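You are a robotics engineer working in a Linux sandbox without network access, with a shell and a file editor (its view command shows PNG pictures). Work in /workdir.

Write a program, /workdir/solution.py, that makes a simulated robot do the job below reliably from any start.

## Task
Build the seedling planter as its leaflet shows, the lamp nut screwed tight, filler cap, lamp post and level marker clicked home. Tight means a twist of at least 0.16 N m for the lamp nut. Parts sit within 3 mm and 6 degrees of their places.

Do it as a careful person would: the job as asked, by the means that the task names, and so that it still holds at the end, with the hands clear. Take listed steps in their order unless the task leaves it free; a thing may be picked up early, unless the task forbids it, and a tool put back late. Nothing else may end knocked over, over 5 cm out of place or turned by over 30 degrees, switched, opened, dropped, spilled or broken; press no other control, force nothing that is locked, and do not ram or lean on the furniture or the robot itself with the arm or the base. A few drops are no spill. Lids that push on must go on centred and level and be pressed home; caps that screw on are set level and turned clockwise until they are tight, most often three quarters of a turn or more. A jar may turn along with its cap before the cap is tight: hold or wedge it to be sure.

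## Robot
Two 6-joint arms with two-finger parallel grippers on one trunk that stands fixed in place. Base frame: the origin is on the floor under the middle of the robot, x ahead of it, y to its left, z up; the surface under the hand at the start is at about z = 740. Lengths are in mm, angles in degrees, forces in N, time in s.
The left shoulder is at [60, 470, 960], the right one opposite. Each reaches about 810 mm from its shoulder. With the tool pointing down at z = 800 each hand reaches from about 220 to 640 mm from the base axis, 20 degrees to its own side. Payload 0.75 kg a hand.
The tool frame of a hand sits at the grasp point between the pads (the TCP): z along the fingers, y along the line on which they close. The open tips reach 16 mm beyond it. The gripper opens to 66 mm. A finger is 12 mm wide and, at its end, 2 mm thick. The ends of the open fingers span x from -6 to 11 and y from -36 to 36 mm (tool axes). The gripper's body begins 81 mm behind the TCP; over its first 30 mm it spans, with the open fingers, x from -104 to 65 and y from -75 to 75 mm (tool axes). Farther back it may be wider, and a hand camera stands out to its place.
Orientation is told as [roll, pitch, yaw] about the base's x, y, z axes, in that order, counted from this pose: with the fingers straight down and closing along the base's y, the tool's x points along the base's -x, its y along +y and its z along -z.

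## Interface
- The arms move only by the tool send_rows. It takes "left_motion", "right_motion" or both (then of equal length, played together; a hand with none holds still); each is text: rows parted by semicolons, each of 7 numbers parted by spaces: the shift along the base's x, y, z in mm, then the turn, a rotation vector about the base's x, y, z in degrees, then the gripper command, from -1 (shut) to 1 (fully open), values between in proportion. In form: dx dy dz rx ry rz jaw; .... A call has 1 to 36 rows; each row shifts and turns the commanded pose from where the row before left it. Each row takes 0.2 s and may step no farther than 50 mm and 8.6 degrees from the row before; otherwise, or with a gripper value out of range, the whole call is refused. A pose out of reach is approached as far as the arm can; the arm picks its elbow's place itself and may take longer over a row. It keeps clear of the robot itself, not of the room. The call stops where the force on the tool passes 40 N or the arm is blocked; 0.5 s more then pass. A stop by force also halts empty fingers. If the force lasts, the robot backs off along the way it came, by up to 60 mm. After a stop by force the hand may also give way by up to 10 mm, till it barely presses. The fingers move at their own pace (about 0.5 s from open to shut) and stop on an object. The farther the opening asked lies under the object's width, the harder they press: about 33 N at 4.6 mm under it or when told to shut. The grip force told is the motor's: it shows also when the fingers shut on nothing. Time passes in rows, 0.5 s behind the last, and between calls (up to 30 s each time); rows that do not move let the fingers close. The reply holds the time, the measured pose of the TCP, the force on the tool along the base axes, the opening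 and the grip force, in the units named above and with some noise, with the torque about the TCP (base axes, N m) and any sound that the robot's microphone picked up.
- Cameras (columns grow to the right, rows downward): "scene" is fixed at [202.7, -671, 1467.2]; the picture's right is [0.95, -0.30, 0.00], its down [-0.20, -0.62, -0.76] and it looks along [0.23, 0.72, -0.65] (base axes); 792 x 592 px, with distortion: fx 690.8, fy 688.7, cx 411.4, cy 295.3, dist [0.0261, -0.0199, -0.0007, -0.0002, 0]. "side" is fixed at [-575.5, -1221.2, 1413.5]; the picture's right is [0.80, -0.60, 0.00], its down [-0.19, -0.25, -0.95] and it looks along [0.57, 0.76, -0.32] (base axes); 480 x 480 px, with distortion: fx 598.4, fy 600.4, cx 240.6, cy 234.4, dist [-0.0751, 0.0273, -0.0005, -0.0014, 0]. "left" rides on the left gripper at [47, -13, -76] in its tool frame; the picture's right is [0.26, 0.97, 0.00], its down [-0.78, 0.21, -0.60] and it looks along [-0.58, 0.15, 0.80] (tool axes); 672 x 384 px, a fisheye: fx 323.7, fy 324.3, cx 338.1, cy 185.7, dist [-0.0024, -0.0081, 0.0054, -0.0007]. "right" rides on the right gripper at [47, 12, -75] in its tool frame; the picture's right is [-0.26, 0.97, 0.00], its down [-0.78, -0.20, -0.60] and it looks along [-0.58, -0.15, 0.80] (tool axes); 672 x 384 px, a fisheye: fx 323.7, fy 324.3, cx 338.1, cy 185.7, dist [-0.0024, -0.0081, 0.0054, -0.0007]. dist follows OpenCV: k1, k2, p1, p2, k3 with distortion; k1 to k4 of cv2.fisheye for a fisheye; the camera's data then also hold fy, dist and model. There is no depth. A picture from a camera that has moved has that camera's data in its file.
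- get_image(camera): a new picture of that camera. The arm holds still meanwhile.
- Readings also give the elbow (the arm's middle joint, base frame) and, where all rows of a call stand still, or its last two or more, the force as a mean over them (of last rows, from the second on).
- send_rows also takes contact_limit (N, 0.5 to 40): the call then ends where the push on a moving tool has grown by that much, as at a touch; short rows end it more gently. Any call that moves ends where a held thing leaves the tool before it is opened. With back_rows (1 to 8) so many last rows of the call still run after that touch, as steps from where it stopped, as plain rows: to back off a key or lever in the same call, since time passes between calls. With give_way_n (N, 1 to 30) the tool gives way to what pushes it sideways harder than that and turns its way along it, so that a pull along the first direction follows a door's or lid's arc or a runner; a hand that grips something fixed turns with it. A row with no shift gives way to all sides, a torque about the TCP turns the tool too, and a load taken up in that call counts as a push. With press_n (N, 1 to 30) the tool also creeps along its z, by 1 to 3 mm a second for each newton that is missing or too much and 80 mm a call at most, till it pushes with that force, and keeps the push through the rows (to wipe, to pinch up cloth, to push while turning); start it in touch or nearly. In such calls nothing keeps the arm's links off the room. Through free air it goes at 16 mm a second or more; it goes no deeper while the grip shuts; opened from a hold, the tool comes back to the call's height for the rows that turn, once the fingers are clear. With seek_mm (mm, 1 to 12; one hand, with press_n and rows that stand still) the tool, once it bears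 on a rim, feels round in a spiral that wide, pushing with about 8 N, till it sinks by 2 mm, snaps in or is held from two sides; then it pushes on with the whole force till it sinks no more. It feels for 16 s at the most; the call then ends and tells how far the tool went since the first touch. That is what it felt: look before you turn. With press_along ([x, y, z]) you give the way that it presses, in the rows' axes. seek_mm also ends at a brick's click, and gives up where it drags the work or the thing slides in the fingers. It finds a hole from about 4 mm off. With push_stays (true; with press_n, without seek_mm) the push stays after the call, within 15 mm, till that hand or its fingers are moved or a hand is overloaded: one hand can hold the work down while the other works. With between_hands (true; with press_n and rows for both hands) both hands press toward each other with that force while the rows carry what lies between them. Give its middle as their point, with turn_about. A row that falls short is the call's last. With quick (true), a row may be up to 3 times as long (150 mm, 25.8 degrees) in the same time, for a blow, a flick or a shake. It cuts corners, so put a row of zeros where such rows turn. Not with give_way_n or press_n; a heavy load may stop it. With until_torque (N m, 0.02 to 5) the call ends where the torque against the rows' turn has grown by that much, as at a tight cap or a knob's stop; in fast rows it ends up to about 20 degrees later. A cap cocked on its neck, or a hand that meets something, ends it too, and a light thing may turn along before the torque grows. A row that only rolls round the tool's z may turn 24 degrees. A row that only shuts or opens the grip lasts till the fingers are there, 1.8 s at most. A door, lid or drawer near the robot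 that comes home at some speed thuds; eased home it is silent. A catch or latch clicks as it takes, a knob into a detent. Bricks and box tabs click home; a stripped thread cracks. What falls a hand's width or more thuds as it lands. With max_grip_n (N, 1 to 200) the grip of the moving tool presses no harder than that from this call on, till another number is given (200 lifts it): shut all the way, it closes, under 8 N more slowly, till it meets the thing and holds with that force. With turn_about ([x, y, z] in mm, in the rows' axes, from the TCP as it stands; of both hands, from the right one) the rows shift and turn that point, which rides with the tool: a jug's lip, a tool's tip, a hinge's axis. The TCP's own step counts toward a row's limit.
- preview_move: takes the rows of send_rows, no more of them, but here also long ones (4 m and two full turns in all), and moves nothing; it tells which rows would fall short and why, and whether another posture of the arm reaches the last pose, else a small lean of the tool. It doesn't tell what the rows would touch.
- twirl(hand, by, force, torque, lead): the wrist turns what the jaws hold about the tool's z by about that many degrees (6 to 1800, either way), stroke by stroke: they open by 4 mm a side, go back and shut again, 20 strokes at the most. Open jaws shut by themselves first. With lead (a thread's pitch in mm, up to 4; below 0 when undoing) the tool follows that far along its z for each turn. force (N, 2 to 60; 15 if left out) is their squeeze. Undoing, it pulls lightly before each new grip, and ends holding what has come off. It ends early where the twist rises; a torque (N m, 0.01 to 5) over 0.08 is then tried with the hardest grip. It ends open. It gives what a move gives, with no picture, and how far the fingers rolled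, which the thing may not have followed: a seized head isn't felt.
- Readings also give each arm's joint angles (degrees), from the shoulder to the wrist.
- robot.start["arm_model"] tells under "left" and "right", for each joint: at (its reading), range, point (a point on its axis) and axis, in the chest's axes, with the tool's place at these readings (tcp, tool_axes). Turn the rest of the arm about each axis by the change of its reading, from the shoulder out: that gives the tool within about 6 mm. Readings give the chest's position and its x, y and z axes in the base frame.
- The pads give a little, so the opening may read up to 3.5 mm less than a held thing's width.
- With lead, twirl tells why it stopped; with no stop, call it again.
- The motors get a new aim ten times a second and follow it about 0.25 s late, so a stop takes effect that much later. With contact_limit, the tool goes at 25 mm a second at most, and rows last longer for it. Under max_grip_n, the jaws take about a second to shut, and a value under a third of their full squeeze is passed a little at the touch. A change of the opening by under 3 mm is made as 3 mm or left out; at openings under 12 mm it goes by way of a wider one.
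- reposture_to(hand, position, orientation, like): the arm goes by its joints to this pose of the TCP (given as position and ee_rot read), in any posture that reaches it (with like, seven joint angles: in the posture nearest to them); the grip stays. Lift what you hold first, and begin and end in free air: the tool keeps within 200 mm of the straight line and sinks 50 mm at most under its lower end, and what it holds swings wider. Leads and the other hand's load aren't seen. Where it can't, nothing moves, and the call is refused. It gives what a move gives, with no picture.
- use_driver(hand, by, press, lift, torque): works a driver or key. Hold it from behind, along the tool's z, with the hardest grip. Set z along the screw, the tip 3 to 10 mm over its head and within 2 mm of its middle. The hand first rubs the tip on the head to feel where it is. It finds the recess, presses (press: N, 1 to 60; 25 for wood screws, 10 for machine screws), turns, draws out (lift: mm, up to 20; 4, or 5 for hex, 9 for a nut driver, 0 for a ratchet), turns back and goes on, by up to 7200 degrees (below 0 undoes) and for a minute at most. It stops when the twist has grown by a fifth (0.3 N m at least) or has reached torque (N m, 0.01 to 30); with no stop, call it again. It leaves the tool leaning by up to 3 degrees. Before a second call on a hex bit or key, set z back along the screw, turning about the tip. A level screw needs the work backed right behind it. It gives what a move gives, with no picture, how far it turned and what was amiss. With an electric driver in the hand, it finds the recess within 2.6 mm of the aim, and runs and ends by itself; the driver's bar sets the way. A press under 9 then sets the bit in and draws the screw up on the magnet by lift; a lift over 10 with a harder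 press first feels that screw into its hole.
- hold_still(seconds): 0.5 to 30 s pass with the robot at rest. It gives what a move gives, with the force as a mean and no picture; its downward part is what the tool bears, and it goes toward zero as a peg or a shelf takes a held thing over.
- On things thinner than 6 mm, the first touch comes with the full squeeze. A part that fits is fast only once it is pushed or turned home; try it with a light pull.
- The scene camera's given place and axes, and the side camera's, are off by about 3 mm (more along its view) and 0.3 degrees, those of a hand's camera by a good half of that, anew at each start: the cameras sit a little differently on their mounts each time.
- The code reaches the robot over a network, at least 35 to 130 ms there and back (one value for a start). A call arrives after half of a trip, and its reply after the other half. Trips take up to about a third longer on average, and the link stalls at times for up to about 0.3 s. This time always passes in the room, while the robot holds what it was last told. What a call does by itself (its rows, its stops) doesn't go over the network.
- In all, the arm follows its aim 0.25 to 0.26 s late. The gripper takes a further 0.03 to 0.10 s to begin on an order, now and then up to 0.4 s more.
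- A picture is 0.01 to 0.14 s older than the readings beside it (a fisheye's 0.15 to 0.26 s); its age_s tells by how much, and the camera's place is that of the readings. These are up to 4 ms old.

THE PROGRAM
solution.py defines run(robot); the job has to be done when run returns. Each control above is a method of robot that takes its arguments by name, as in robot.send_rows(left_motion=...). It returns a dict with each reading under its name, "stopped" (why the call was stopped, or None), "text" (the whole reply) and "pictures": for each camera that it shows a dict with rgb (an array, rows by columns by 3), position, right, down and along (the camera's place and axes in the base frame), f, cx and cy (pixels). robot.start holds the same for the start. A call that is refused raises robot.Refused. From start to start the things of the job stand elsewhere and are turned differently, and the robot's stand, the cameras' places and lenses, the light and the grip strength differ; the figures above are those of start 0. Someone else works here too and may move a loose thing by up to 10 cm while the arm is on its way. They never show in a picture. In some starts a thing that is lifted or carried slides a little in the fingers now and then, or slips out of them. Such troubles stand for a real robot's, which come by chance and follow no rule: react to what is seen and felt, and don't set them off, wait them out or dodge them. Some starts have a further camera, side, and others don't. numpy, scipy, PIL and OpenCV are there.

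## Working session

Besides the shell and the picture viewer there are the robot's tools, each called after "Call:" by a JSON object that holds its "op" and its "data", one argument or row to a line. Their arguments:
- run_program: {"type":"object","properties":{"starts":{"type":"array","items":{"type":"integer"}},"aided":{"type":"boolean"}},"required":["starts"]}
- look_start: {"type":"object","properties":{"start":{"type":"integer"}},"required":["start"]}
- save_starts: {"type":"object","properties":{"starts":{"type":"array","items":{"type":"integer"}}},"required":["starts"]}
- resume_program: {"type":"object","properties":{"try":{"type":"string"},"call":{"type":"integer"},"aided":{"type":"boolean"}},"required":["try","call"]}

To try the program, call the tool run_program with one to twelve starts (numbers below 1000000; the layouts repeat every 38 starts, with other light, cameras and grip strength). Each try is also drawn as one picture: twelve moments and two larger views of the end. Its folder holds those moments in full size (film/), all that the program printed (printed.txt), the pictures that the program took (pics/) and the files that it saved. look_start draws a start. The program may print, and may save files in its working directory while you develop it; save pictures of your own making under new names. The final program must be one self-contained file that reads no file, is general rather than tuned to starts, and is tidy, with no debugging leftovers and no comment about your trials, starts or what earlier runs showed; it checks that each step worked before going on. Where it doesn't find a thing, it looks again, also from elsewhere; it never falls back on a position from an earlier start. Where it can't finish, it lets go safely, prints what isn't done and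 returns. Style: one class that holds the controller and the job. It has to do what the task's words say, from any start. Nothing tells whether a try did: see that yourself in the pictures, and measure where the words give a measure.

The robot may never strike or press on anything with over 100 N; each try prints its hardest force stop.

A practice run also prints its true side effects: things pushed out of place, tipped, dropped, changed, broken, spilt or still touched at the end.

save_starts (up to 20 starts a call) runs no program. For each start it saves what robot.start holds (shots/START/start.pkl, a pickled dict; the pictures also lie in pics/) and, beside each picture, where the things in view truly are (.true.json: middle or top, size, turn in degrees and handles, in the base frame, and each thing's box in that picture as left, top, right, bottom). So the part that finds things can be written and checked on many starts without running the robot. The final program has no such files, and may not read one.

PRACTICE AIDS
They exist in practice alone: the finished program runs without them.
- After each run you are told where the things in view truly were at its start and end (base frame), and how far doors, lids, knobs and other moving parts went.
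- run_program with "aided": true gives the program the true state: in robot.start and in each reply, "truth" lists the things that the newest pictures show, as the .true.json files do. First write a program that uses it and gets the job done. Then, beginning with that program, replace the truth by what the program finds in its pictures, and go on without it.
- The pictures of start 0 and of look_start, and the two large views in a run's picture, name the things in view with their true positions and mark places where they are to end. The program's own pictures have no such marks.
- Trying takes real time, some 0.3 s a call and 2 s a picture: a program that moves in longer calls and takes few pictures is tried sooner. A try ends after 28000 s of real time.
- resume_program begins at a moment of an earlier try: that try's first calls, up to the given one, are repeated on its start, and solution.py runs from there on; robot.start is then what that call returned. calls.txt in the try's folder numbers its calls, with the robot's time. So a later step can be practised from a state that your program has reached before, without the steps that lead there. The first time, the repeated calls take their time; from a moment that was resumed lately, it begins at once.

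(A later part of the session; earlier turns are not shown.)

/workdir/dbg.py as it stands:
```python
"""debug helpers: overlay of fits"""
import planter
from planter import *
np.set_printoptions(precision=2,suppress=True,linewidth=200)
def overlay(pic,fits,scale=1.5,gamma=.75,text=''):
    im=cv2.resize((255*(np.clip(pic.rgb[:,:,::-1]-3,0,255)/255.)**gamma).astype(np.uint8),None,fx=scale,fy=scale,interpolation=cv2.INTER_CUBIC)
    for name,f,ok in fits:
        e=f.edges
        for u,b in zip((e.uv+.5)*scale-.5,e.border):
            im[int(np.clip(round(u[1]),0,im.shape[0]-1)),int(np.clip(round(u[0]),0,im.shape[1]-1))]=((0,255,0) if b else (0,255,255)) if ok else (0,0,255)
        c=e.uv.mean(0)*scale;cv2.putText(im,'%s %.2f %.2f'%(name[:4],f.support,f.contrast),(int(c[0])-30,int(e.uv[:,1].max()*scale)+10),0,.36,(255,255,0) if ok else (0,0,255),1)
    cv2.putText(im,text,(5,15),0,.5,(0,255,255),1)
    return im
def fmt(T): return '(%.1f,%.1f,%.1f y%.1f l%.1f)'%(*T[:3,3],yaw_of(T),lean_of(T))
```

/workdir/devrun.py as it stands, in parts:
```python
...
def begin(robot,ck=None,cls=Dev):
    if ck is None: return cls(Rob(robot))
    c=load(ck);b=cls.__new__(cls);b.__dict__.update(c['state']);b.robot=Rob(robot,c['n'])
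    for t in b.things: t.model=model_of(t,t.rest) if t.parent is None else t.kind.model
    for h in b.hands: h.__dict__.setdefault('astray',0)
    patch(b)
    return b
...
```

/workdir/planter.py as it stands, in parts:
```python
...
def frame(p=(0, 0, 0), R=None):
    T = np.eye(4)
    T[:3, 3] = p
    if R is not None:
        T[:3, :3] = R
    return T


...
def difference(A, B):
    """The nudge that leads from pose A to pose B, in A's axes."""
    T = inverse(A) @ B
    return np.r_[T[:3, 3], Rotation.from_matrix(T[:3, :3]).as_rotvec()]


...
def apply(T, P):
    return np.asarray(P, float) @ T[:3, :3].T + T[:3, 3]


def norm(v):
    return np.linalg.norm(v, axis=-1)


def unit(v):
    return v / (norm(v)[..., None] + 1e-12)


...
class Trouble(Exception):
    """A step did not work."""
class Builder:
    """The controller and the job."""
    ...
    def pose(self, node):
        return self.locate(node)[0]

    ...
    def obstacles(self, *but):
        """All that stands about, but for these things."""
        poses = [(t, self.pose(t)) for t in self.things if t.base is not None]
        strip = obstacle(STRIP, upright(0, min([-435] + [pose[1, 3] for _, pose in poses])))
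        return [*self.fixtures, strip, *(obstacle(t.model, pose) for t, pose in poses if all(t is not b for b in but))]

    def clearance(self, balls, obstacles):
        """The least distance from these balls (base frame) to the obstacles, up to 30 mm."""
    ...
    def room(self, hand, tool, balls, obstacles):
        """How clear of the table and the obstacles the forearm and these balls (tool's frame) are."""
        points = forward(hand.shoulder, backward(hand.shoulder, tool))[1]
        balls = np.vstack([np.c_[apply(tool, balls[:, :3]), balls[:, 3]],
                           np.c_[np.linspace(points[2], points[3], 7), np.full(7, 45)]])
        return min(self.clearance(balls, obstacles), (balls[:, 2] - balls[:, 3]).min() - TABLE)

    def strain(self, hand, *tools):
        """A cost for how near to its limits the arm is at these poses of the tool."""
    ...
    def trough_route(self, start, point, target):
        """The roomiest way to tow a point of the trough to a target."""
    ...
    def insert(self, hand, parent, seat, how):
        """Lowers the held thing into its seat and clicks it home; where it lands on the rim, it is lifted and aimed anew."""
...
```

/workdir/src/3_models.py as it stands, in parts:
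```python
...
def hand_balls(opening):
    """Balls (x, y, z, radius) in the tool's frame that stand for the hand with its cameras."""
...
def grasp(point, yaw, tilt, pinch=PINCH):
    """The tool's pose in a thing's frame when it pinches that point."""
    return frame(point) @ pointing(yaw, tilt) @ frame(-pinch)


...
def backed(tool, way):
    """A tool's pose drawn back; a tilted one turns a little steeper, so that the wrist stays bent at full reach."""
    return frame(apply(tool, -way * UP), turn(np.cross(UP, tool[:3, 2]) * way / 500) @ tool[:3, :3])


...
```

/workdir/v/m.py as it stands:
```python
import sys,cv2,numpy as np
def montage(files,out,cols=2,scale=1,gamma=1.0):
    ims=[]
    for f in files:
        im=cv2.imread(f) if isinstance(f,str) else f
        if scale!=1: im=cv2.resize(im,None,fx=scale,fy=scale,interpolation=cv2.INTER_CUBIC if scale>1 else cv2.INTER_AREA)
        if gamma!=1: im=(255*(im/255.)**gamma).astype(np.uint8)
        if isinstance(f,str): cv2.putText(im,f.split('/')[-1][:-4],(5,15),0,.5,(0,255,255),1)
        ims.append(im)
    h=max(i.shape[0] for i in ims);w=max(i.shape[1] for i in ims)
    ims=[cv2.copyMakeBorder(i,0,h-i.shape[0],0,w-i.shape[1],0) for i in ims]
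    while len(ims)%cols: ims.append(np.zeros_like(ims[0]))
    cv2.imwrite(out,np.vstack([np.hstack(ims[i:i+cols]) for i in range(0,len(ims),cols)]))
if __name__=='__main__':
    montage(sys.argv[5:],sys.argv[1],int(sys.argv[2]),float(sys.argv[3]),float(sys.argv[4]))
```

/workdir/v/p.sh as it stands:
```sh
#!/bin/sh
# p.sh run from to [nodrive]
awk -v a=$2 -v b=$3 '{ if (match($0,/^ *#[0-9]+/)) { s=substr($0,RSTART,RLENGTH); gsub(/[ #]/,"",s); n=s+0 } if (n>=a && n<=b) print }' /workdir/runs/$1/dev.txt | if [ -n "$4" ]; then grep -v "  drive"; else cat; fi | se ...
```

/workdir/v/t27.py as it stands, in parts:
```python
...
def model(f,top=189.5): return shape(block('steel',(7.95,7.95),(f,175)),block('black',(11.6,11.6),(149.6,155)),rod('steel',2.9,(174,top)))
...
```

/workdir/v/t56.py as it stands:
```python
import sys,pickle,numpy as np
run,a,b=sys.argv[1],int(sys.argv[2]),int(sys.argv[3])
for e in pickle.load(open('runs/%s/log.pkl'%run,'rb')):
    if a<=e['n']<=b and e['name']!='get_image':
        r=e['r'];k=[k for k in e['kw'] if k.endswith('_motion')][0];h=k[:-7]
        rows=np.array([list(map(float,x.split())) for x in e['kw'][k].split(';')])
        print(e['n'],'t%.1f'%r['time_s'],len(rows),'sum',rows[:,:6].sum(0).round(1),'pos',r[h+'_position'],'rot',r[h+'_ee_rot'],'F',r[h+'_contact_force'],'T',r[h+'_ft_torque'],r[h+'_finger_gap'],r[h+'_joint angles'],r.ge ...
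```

View /workdir/v/a.png

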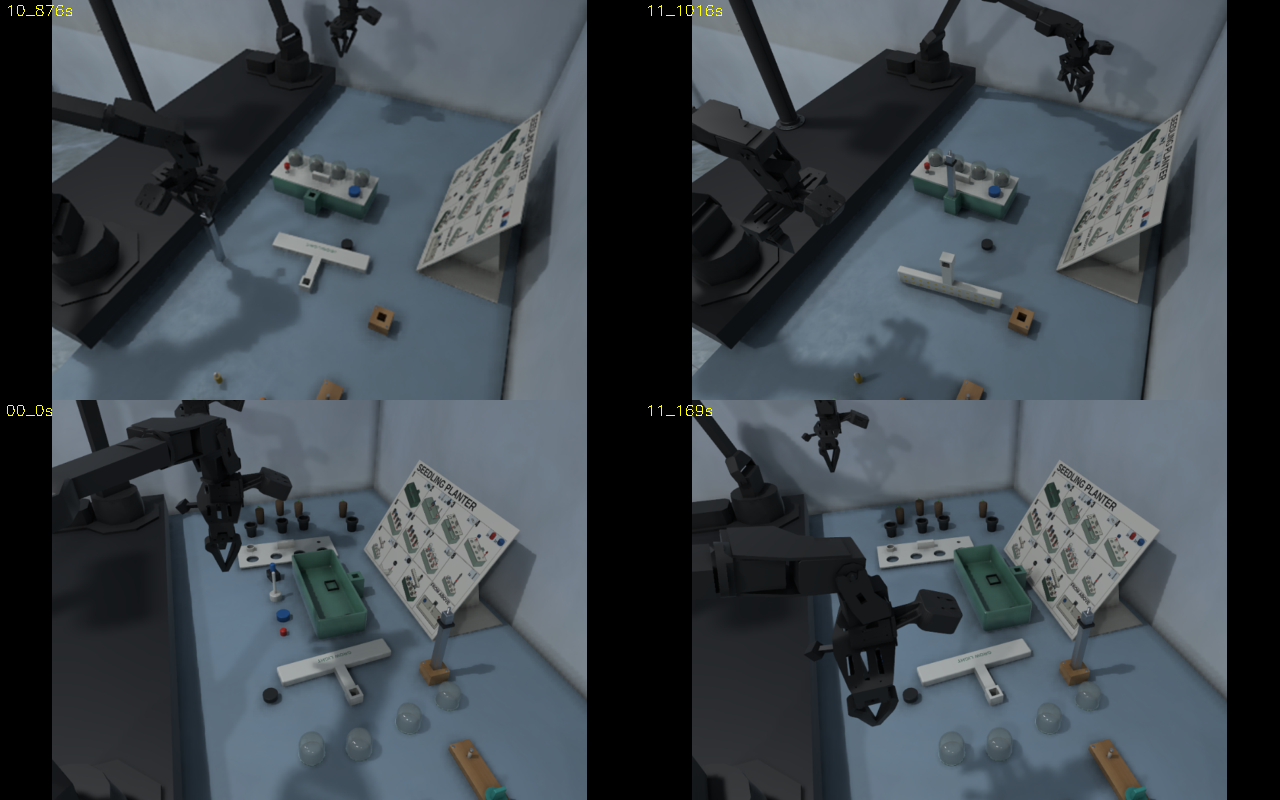

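```bash
cd /workdir; cat v/dry.py; cat v/t52.py; cat v/t54.py; grep -h "^Trouble" runs/039*/printed.txt runs/0[345]*/dev.txt 2>/dev/null | sort | uniq -c | sort -rn | head -40
```

```text
"""kinematic dry run: dry.py [-v] layouts..."""
import sys;sys.path.insert(0,'/workdir')
from dbg import *
import pickle,time,traceback,os
PO=pickle.load(open('/workdir/v/poses.pkl','rb'))
LEAF={0:(724,150),1:(724,70),2:(730,40),3:(741,68),6:(722,30),10:(720,-5),13:(717,42),14:(712,-35),15:(730,-15),17:(741,38),18:(731,55),22:(726,38),30:(718,-22),33:(730,55)}
def layout(k):
    P=dict(PO[k]);P['post']=[upright(686,-296 if k else -194)]
    if 'nut' in P and P['nut'][0][1,3]>0: del P['nut']
    for n in('cap','nut'):
        j=k
        while n not in P:
            j=(j+1)%38;c=PO[j].get(n)
            if c and c[0][1,3]<200 and min(distance(KINDS[m].model.parts,apply(inverse(T),c[0][:3,3]+[0,0,9])[None])[0] for m in P for T in P[m])>45: P[n]=c
    return P
class R:
    def __init__(s,st): s.start=st
class Dry(Builder):
    def __init__(s,k,v):
        super().__init__(R(pickle.load(open('/workdir/shots/%d/start.pkl'%k,'rb'))));s.v=v;s.t=0;s.pics=0;s.notes=[];s.worst=99;s.parks=0
        for n,Ts in layout(k).items():
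            for t,T in zip(s.all(n),Ts): s.put(t,None,T,[0]*6)
        s.floor=0;tr=s.pose(s.the('trough'));s.fixtures.append(obstacle(LEAFLET.model,upright(*LEAF.get(k,(tr[0,3]+140,tr[1,3])))@LEAFLET_SLOPE))
        s.fixtures.append(obstacle(shape(HOLDER), s.pose(s.the('post'))))
        s.workplace=max(WORKPLACES, key=lambda pose: min(s.trough_room(pose), 20))
        for h,o in zip(s.hands,(2.5,2.5)): s.x[h.slot.start+4]=o*DEGREE
        if os.environ.get('E'):
            for h in s.hands: i=h.slot.start;s.x[i+1]=0;s.x[i+3]=-3*DEGREE;s.x[i+4]=0;s.x[i+12]=-float(os.environ['E']);s.x[i+14]=1.5
    def survey(s): pass
    def find_all(s): pass
    def send(s,h,aims,*a,**k): s.t+=.2*len(aims)+.6;return True
    def roll(s,h,a,**k):
        if k and getattr(s,'turned',0)>38: a=h.q[5]
        s.t+=.2*abs(a-h.q[5])/.35+1;s.turned=getattr(s,'turned',0)+max(a-h.q[5],0);h.q=np.r_[h.q[:5],a];h.twist=.35*(s.turned>38)
    def drive(s,h,path,free=True,**k):
        s.t+=.2*len(path)+1;h.q=np.array(path[-1])
        if min(q[4] for q in path)<5*DEGREE or max(q[1] for q in path)>69.8*DEGREE or max(abs(q[5]) for q in path)>178*DEGREE: s.notes.append('LIMIT')
        return True
    def bear(s,h,st): return super().bear(h,[(p,0*f,r) for p,f,r in st])
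    def grip(s,h,o,*a): h.opening=o;h.gap=max(o,getattr(s,'w',0)-1);s.t+=1.2
    def look(s,h,*w,**k):
        s.pics+=1
        for t in w:
            t.seen=True
            if t.name=='nut' and t.done: t.base=frame((0,0,178))
        return True
    def push(s,h,*a): s.t+=3;s.snaps=1
    def insist(s,f,*a): return f(*a)
    def set_down(s,h,*a): s.notes[-1]+='P';return super().set_down(h,*a)
    def pick(s,t,w):
        s.w=w.width;T=s.pose(t)@w.grasp;tilt=(180-lean_of(w.grasp))*np.sign(-w.grasp[2,0])
        if s.v: print('PICK',t.name,fmt(s.pose(t)),w.hand.name,'cost %.1f tilt %.0f'%(w.cost,tilt),(s.joints(w.hand,T)/DEGREE).round(0))
        s.notes.append('%s%s%.0f/%.0f'%(t.name[:3],w.hand.name[0].upper(),w.cost,tilt));return super().pick(t,w)
    def let_go(s,h,o):
        if s.v and h.held: print('   drop',fmt(s.pose(h.held)),(h.q/DEGREE).round(0))
        return super().let_go(h,o)
    def job(s):
        s.fetch_trough()
        for n,fs in FITTINGS.items():
            for k in range(len(fs)): s.fit_in(n,k)
        s.tighten();s.withdraw()
def one(a):
    k,v=a;b=Dry(k,v);t=time.time()
    try: b.job()
    except Exception as e:
        b.notes.append('\n   FAIL '+(repr(e) if isinstance(e,Trouble) and not v else traceback.format_exc()))
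    return '%d t=%d pics=%d cpu=%.0f %s'%(k,b.t,b.pics,time.time()-t,' '.join(n for n in b.notes if v or not n.endswith(('0/0','0/10','0/-10'))))
if __name__=='__main__':
    v='-v' in sys.argv;ks=[int(a) for a in sys.argv[1:] if a!='-v'] or range(38)
    import multiprocessing as mp
    for r in (map if v else mp.Pool(2).imap)(one,[(k,v) for k in ks]): print(r,flush=True)
"""fallen parts: can they be fitted? t52.py n_per layouts..."""
import sys;sys.path.insert(0,'/workdir')
from v.dry import *
def save(b): return (b.x.copy(),b.P.copy(),[dict(t.__dict__) for t in b.things+b.hands],b.jostled)
def back(b,s):
    b.x,b.P,b.jostled=s[0].copy(),s[1].copy(),s[3]
    for t,d in zip(b.things+b.hands,s[2]): t.__dict__.clear();t.__dict__.update(d)
def go(a):
    k,N,names=a;rng=np.random.default_rng(k);b=Dry(k,False);b.fetch_trough();out=[]
    for n,fs in FITTINGS.items():
        for j in range(len(fs)):
            fallen=[r for r in KINDS[n].rests if lean_of(r)>1]
            if fallen and j in(0,) and (not names or n in names):
                s=save(b);res=[]
                t0,_=b.choose(n,fs[j]);s=save(b);p0=b.pose(t0)[:2,3];g=b.goal(fs[j])[:2,3]
                for i in range(N):
                    back(b,s);t=t0
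                    obs=b.obstacles(t)
                    for _ in range(500):
                        rest=fallen[rng.integers(len(fallen))]
                        p=p0+(g-p0)*rng.uniform(0,.6)+rng.normal(0,35,2);T=upright(*p,yaw=rng.uniform(0,360))@rest
                        if b.clearance(points_of(t.model,T,0),obs)>2 and p[0]>215 and (abs(difference(b.pose(b.the('trough')),upright(*p))[:2])>(150,62)).any(): break
                    b.put(t,None,T,[0]*6,rest);t.lost=True;b.notes=[];c=time.time()
                    others=[o for o in b.all(n) if o is not t]
                    for o in others: o.name='x'+n
                    try: b.fit_in(n,j);res.append('%d'%len([x for x in b.notes if x!='LIMIT'])+'L'*('LIMIT' in b.notes))
                    except Trouble as e: res.append('F');out.append('   FAIL %d %s (%.0f,%.0f) axis %.0f %s %s'%(k,n,*p,yaw_of(T@inverse(rest)),e,b.notes))
                    res[-1]+='(%.0fs)'%(time.time()-c) if time.time()-c>12 else ''
                back(b,s);out.append('%d %s %s'%(k,n,' '.join(res)))
            b.fit_in(n,j)
    return '\n'.join(out)
if __name__=='__main__':
    import multiprocessing as mp
    N=int(sys.argv[1]);ks=[int(a) for a in sys.argv[2:] if a.isdigit()];names=[a for a in sys.argv[2:] if not a.isdigit()]
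    for r in mp.Pool(2).imap(go,[(k,N,names) for k in ks]): print(r,flush=True)
"""re-seek a lost thing in saved looks: t54.py name run:from:count ..."""
import sys;sys.path.insert(0,'/workdir')
from v.replay import *
name=sys.argv[1]
def go(a):
    run,n=a;b,h=restore(run,n);t=[t for t in b.all(name) if not t.done][0];t.known=False;t.lost=True;t.hints=[];t.parent=None
    b.put_on_table(t,upright(300,600),t.kind.parked,20,0);t.known=False
    c=time.time();b.discover(b.pic,h,t,t.kind.sure)
    best=sorted([f for n_,f,o in b.fits],key=lambda f:-f.score)[:3]
    cv2.imwrite('v/o_%s_%d.jpg'%(run[-3:],n),overlay(b.pic,[e for e in b.fits if e[2] or e[1].score>.6],text='%s %d'%(run[-3:],n)))
    return '%s %d %s %s | %s | hints %s %.0fs'%(run[-3:],n,t.known,fmt(b.pose(t)) if t.known else '',' '.join('%.2f/%.2f/%d/%.1f'%(f.support,f.contrast,f.count,f.share) for f in best),[tuple(x[:2].round().astype(int).tolist()) for x in t.hints[::-1][:3]],time.time()-c)
jobs=[]
for a in sys.argv[2:]:
    r,f,c=a.split(':');run='runs/'+r;ns=sorted(int(x[:-4]) for x in os.listdir(run+'/ov') if x.endswith('jpg'));jobs+=[(run,n) for n in [n for n in ns if n>int(f)][:int(c)]]
import multiprocessing as mp
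for r in mp.Pool(2).imap(go,jobs): print(r,flush=True)
     20 Trouble: no way to carry the post.
     15 Trouble: the pump slipped out.
     14 Trouble: the deck slipped out.
     13 Trouble: the nut is not seen on the post.
     12 Trouble: the post slipped out.
      9 Trouble: the head slipped out.
      6 Trouble: the pot is not where it was.
      5 Trouble: the trough is not where it was.
      5 Trouble: the post was missed.
      5 Trouble: the nut slipped out.
      5 Trouble: the deck does not sit in its place.
      5 Trouble: no way to tow the trough.
      5 Trouble: no way to carry the pump.
      4 Trouble: the cap was missed.
      4 Trouble: the cap has been moved.
      2 Trouble: the marker is not where it was.
      2 Trouble: the marker has been moved.
      2 Trouble: the float does not go in.
      2 Trouble: the deck is not where it was.
      2 Trouble: the cap is not where it was.
      1 Trouble: the trough is not seen.
      1 Trouble: the trough has been moved.
      1 Trouble: the pump is not where it was.
      1 Trouble: the pump has slid down in the fingers.
      1 Trouble: the pump has been moved.
      1 Trouble: the pump does not sit in its place.
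      1 Trouble: the pot has been moved.
      1 Trouble: the pot does not go in.
      1 Trouble: the post has been moved.
      1 Trouble: the post does not go in.
      1 Trouble: the nut does not sit in its place.
      1 Trouble: the left hand was held up.
      1 Trouble: the float is not where it was.
      1 Trouble: the dome was missed.
      1 Trouble: the dome is not where it was.
      1 Trouble: the dome has been moved.
```

```bash
cd /workdir; cat > v/t57.py <<'EOF'
"""a thing moved by someone at its first pick: t57.py name n_per layouts..."""
import sys;sys.path.insert(0,'/workdir')
from v.dry import *
import copy,io,contextlib
class Mv(Dry):
    todo=None
    def insist(s,f,*a): return Builder.insist(s,f,*a)
    def pick(s,t,w):
        if s.todo==t.name and not t.parent:
            s.todo=None;obs=[o for o in s.obstacles(t) if o[0] is not STRIP]
            for _ in range(400):
                a=s.rng.uniform(0,2*np.pi);d=s.rng.uniform(45,100)*np.array([np.cos(a),np.sin(a),0]);T=frame(d)@s.pose(t)
                P=apply(T,t.model.P)
                if s.clearance(np.c_[P,0*P[:,0]],obs)>1 and P[:,0].min()>190:
                    s.put(t,None,T,[0]*6,t.rest);t.lost=True;s.moved=(T[:2,3].round(),d[:2].round());raise Trouble('moved')
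        return super().pick(t,w)
def go(a):
    k,i,name=a;b=Mv(k,False);b.rng=np.random.default_rng(1000*k+i);b.todo=name;b.moved=None;c=time.time()
    o=io.StringIO()
    with contextlib.redirect_stdout(o):
        try:
            b.insist(b.fetch_trough)
            for n,fs in FITTINGS.items():
                if b.todo is None and (name=='trough' or all(t.done for t in b.all(name))): break
                for j in range(len(fs)): b.insist(b.fit_in,n,j)
            ok=name!='trough' or norm(difference(b.pose(b.the('trough')),b.workplace)[:3])<25
        except Trouble as e: ok=False;b.notes.append(str(e))
    return ok,'%d/%d %s %s %s %.0fs'%(k,i,'ok' if ok else 'FAIL',b.moved,' '.join(x for x in b.notes if name=='trough' and x[:3]=='tro' or name!='trough' and not ok or ' ' in x or x=='LIMIT'),time.time()-c)
if __name__=='__main__':
    import multiprocessing as mp
    names=sys.argv[1].split(',');N=int(sys.argv[2]);ks=[int(a) for a in sys.argv[3:]] or range(38)
    for name in names:
        n=0;m=0
        for ok,r in mp.Pool(2).imap(go,[(k,i,name) for k in ks for i in range(N)]):
            n+=1;m+=ok
            if not ok or os.environ.get('V') or 'LIMIT' in r: print(r,flush=True)
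        print(name,m,'of',n,flush=True)
EOF
time OMP_NUM_THREADS=1 python v/t57.py trough 2 2>&1 | cut -c1-200
```

```text
14/0 ok (array([583.,  46.]), array([46., 15.])) troR2/20 LIMIT LIMIT troL0/10 5s
trough 76 of 76
real	3m41.055s
user	7m12.251s
sys	0m0.163s
```

```bash
cd /workdir; cat > v/t58.py <<'EOF'
import sys;sys.path.insert(0,'/workdir')
from devrun import *
class R: start={};Refused=Exception
b=begin(R(),'runs/051_start146/ck_095.pkl')
tr=b.the('trough');start=b.pose(tr);print(fmt(start),fmt(b.workplace),[fmt(b.pose(t)) for t in b.scenery])
obs=b.obstacles(tr)
for point,yaws in [((142.3,-10,48),ACROSS),((142.3,-30,48),ACROSS),((-142.3,-30,48),ACROSS)]+[((x,-57.3,48),ALONG) for x in (-112,-60,0,60,112)]:
    route=b.trough_route(start,point,apply(start,point)+80*unit(b.workplace[:3,3]-start[:3,3]));res=[]
    for hand,yaw,tilt in itertools.product(b.hands,yaws,TILTS):
        held=grasp(point,yaw,tilt);tools=[backed(route[0]@held,HOVER)]+[T@held for T in route[::4]+route[-1:]]
        c=b.strain(hand,*tools)
        if c<np.inf: res.append('%s%d/%d c%.1f r%.0f'%(hand.name[0],yaw,tilt,c,min(b.room(hand,t,hand_balls(25),obs) for t in tools)))
    print(point,res)
EOF
python v/t58.py
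```

```text
(619.5,34.3,740.2 y-91.7 l0.0) (392.0,20.0,740.0 y180.0 l0.0) ['(741.0,14.1,740.1 y0.3 l60.0)']
(142.3, -10, 48) ['r90/30 c0.3 r30', 'r90/38 c0.5 r30', 'r90/45 c0.7 r30', 'r90/52 c1.0 r30', 'r270/-20 c1.4 r30', 'r270/-30 c0.3 r30', 'r270/-38 c0.5 r30', 'r270/-45 c0.7 r30', 'r270/-52 c1.1 r30']
(142.3, -30, 48) ['r90/20 c0.3 r30', 'r90/30 c0.3 r30', 'r90/38 c0.5 r30', 'r90/45 c0.7 r30', 'r90/52 c1.1 r30', 'r270/-20 c0.1 r30', 'r270/-30 c0.3 r30', 'r270/-38 c0.5 r30', 'r270/-45 c0.8 r30', 'r270/-52 c1.2 r30']
(-142.3, -30, 48) ['l90/10 c0.1 r30', 'l90/20 c0.1 r30', 'l90/30 c0.3 r30', 'l90/38 c0.6 r30', 'l90/45 c1.0 r30', 'l90/52 c1.7 r30', 'l270/-10 c0.0 r30', 'l270/-20 c0.1 r30', 'l270/-30 c0.3 r30', 'l270/-38 c0.6 r30', 'l270/-45 c1.1 r30', 'l270/-52 c1.8 r29']
(-112, -57.3, 48) ['l0/10 c0.3 r30', 'l0/20 c0.1 r30', 'l0/30 c0.3 r30', 'l0/38 c0.7 r30', 'l0/45 c1.1 r30', 'l0/52 c1.6 r30', 'l180/-10 c0.2 r30', 'l180/-20 c0.1 r30', 'l180/-30 c0.3 r30', 'l180/-38 c0.7 r30', 'l180/-45 c1.2 r16', 'l180/-52 c1.6 r-2']
(-60, -57.3, 48) ['l0/20 c1.2 r30', 'l0/30 c0.2 r30', 'l0/38 c0.6 r30', 'l0/45 c1.0 r30', 'l0/52 c1.5 r30', 'l180/-20 c0.8 r30', 'l180/-30 c0.3 r30', 'l180/-38 c0.6 r30', 'l180/-45 c1.0 r30', 'l180/-52 c1.5 r20']
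(0, -57.3, 48) ['l0/38 c2.0 r30', 'l0/45 c1.2 r30', 'l0/52 c1.2 r30', 'l180/-38 c1.6 r30', 'l180/-45 c1.1 r30', 'l180/-52 c1.3 r27']
(60, -57.3, 48) ['r0/-38 c1.0 r30', 'r0/-45 c0.8 r30', 'r0/-52 c1.4 r12', 'r180/38 c1.3 r30', 'r180/45 c0.8 r30', 'r180/52 c1.3 r30']
(112, -57.3, 48) ['r0/-20 c0.7 r30', 'r0/-30 c0.2 r30', 'r0/-38 c0.6 r30', 'r0/-45 c1.1 r30', 'r0/-52 c1.7 r12', 'r180/20 c1.3 r30', 'r180/30 c0.2 r30', 'r180/38 c0.5 r30', 'r180/45 c1.1 r30', 'r180/52 c1.7 r27']
```

```bash
cd /workdir; for d in runs/03[2-9]_* runs/04[036]_* runs/051_*; do f=$d/dev.txt; [ -f $f ] || f=$d/printed.txt; grep -H "slipped out\|slid down" $f | sed 's/runs.//; s/\/.*the / /' ; done | sort | uniq | tr '\n' ';'; echo; ls -d runs/03[2-9]_* runs/04[036]_* runs/051_* | wc -l; W=220 v/p.sh 051_start148 503 514; python v/t56.py 051_start148 510 513
```

```text
032_start41 post slipped out.;033_start58 head slipped out.;033_start58 nut slipped out.;033_start58 pump slipped out.;033_start66 nut slipped out.;033_start66 pump slipped out.;035_start38 deck slipped out.;037_start42 head slipped out.;037_start64 post slipped out.;037_start65 head slipped out.;038_start59 head slipped out.;038_start59 pump slipped out.;038_start76 head slipped out.;039_start86 deck slipped out.;040_start96 pump slipped out.;043_start103 deck slipped out.;043_start106 pump slipped out.;051_start148 head slipped out.;
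114
#503 look r post[0.88/0.64/82] d=[0.1 0.2 0.1 0.1 -0.1 -0.2] trough[0.52/0.43/48] d=[-0. -0. 0. 0. -0. -0.] deck[1.00/0.93/46] d=[0. -0. -0. 0. -0. -0.]
#503 miss post [0.1 0.2 0.1 0.1 -0.1 -0.2]
#503 CHECKPOINT fit_in head t=901 real 1427
#503 PICK head (494.9,-282.5,739.8 y-174.1 l0.1) right cost 0.2 tilt 10 [18. 41. -2. 16. 52. -81.]
#504 drive r 29 mv [-31.5 -5.3 45.1 10.4 -40.8 -223.9] err [0.11 -0. -0.25 -0.24 -0.15 0.17] tcp [1.8 0.7 0.9] 
#505 look r head[0.99/0.77/141] d=[-0.1 0.5 -0. 0. -0. -0.]
#506 drive r 4 mv [0.2 3.2 0.6 1.5 -3.4 -1.1] err [0.12 -0.05 0.19 0.05 -0.08 -0.07] tcp [-1.2 0.7 -0.4] 
#507 drive r 4 mv [0.1 2.3 -0.2 0.8 -2.2 -0.6] err [0.03 -0.02 -0.14 -0.36 -0.06 0.28] tcp [1.2 -0.4 0.5] 
#508 drive r 1 mv [0. 0.4 0.1 0.5 -0.3 -0.4] err [0.01 0.13 0.11 -0.01 -0.13 0.21] tcp [-0.7 -0.3 -1.6] 
#509 drive r 1 mv [-0. -0.1 -0.1 0. 0.1 -0.2] err [0.08 0.18 -0.05 -0.19 -0.03 0.04] tcp [-0.3 0. -1.4] 
#510 grip 0 gap 27.4 F 32.5
#511 drive r 3 mv [-0. -2.6 -0.1 -0.5 2.6 0.8] err [0.03 0.26 -0.07 -0.34 -0.01 0.42] tcp [-0.2 -0.8 -2.] C F[-1.7, -0.6, -9.5] gap 27.4
#512 look r head[0.99/0.82/71] d=[0.2 0.2 -1. 0.3 -0.3 0.4]
 #513 send_rows STOP stopped in row 8 (right hand): the held thing left the tool; the commanded pose is now the measured one []
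#513 miss head [-97.1 211.9 -181.3 -0. 0.1 6.7]
Trouble: the head slipped out.
#514 drive r 7 mv [-2.6 5.7 8.5 -9.1 -11.2 -6.8] err [0.01 0.67 -0.5 -0.12 0.43 0.04] tcp [0.5 -0.1 -3.1] 
510 t916.3 3 sum [0. 0. 0. 0. 0. 0.] pos [497.5, -279.9, 764.7] rot [3.9, -11.8, 89.2] F [3.4, 1.0, -2.2] T [-0.15, -0.19, -0.01] 27.4 [18.3, 40.8, 0.0, 88.1, 15.8, 52.0, -81.2] None
511 t917.9 5 sum [-0.2  0.6 24.2 -0.  -0.3  0.1] pos [496.9, -280.6, 784.6] rot [4.1, -11.5, 89.1] F [-1.7, -0.6, -9.5] T [0.06, -0.33, -0.08] 27.4 [18.4, 38.4, 0.0, 88.0, 15.0, 54.6, -80.1] None
513 t921.3 17 sum [-109.4  219.6  196.8   -0.7    1.9   -5.2] pos [490.6, -263.3, 1012.1] rot [3.8, -11.6, 90.6] F [10.1, 3.6, 4.7] T [-0.12, 0.28, 0.03] 0.0 [20.6, 23.5, 0.0, 67.2, 12.2, 88.9, -70.7] None
```

```bash
cd /workdir; python v/m.py v/a.png 3 0.9 1 runs/051_start148/ov/512.jpg runs/051_start148/ov/515.jpg runs/051_start148/ov/517.jpg runs/051_start148/ov/519.jpg runs/051_start148/ov/521.jpg runs/051_start148/ov/527.jpg
```

```text
(no output)
```

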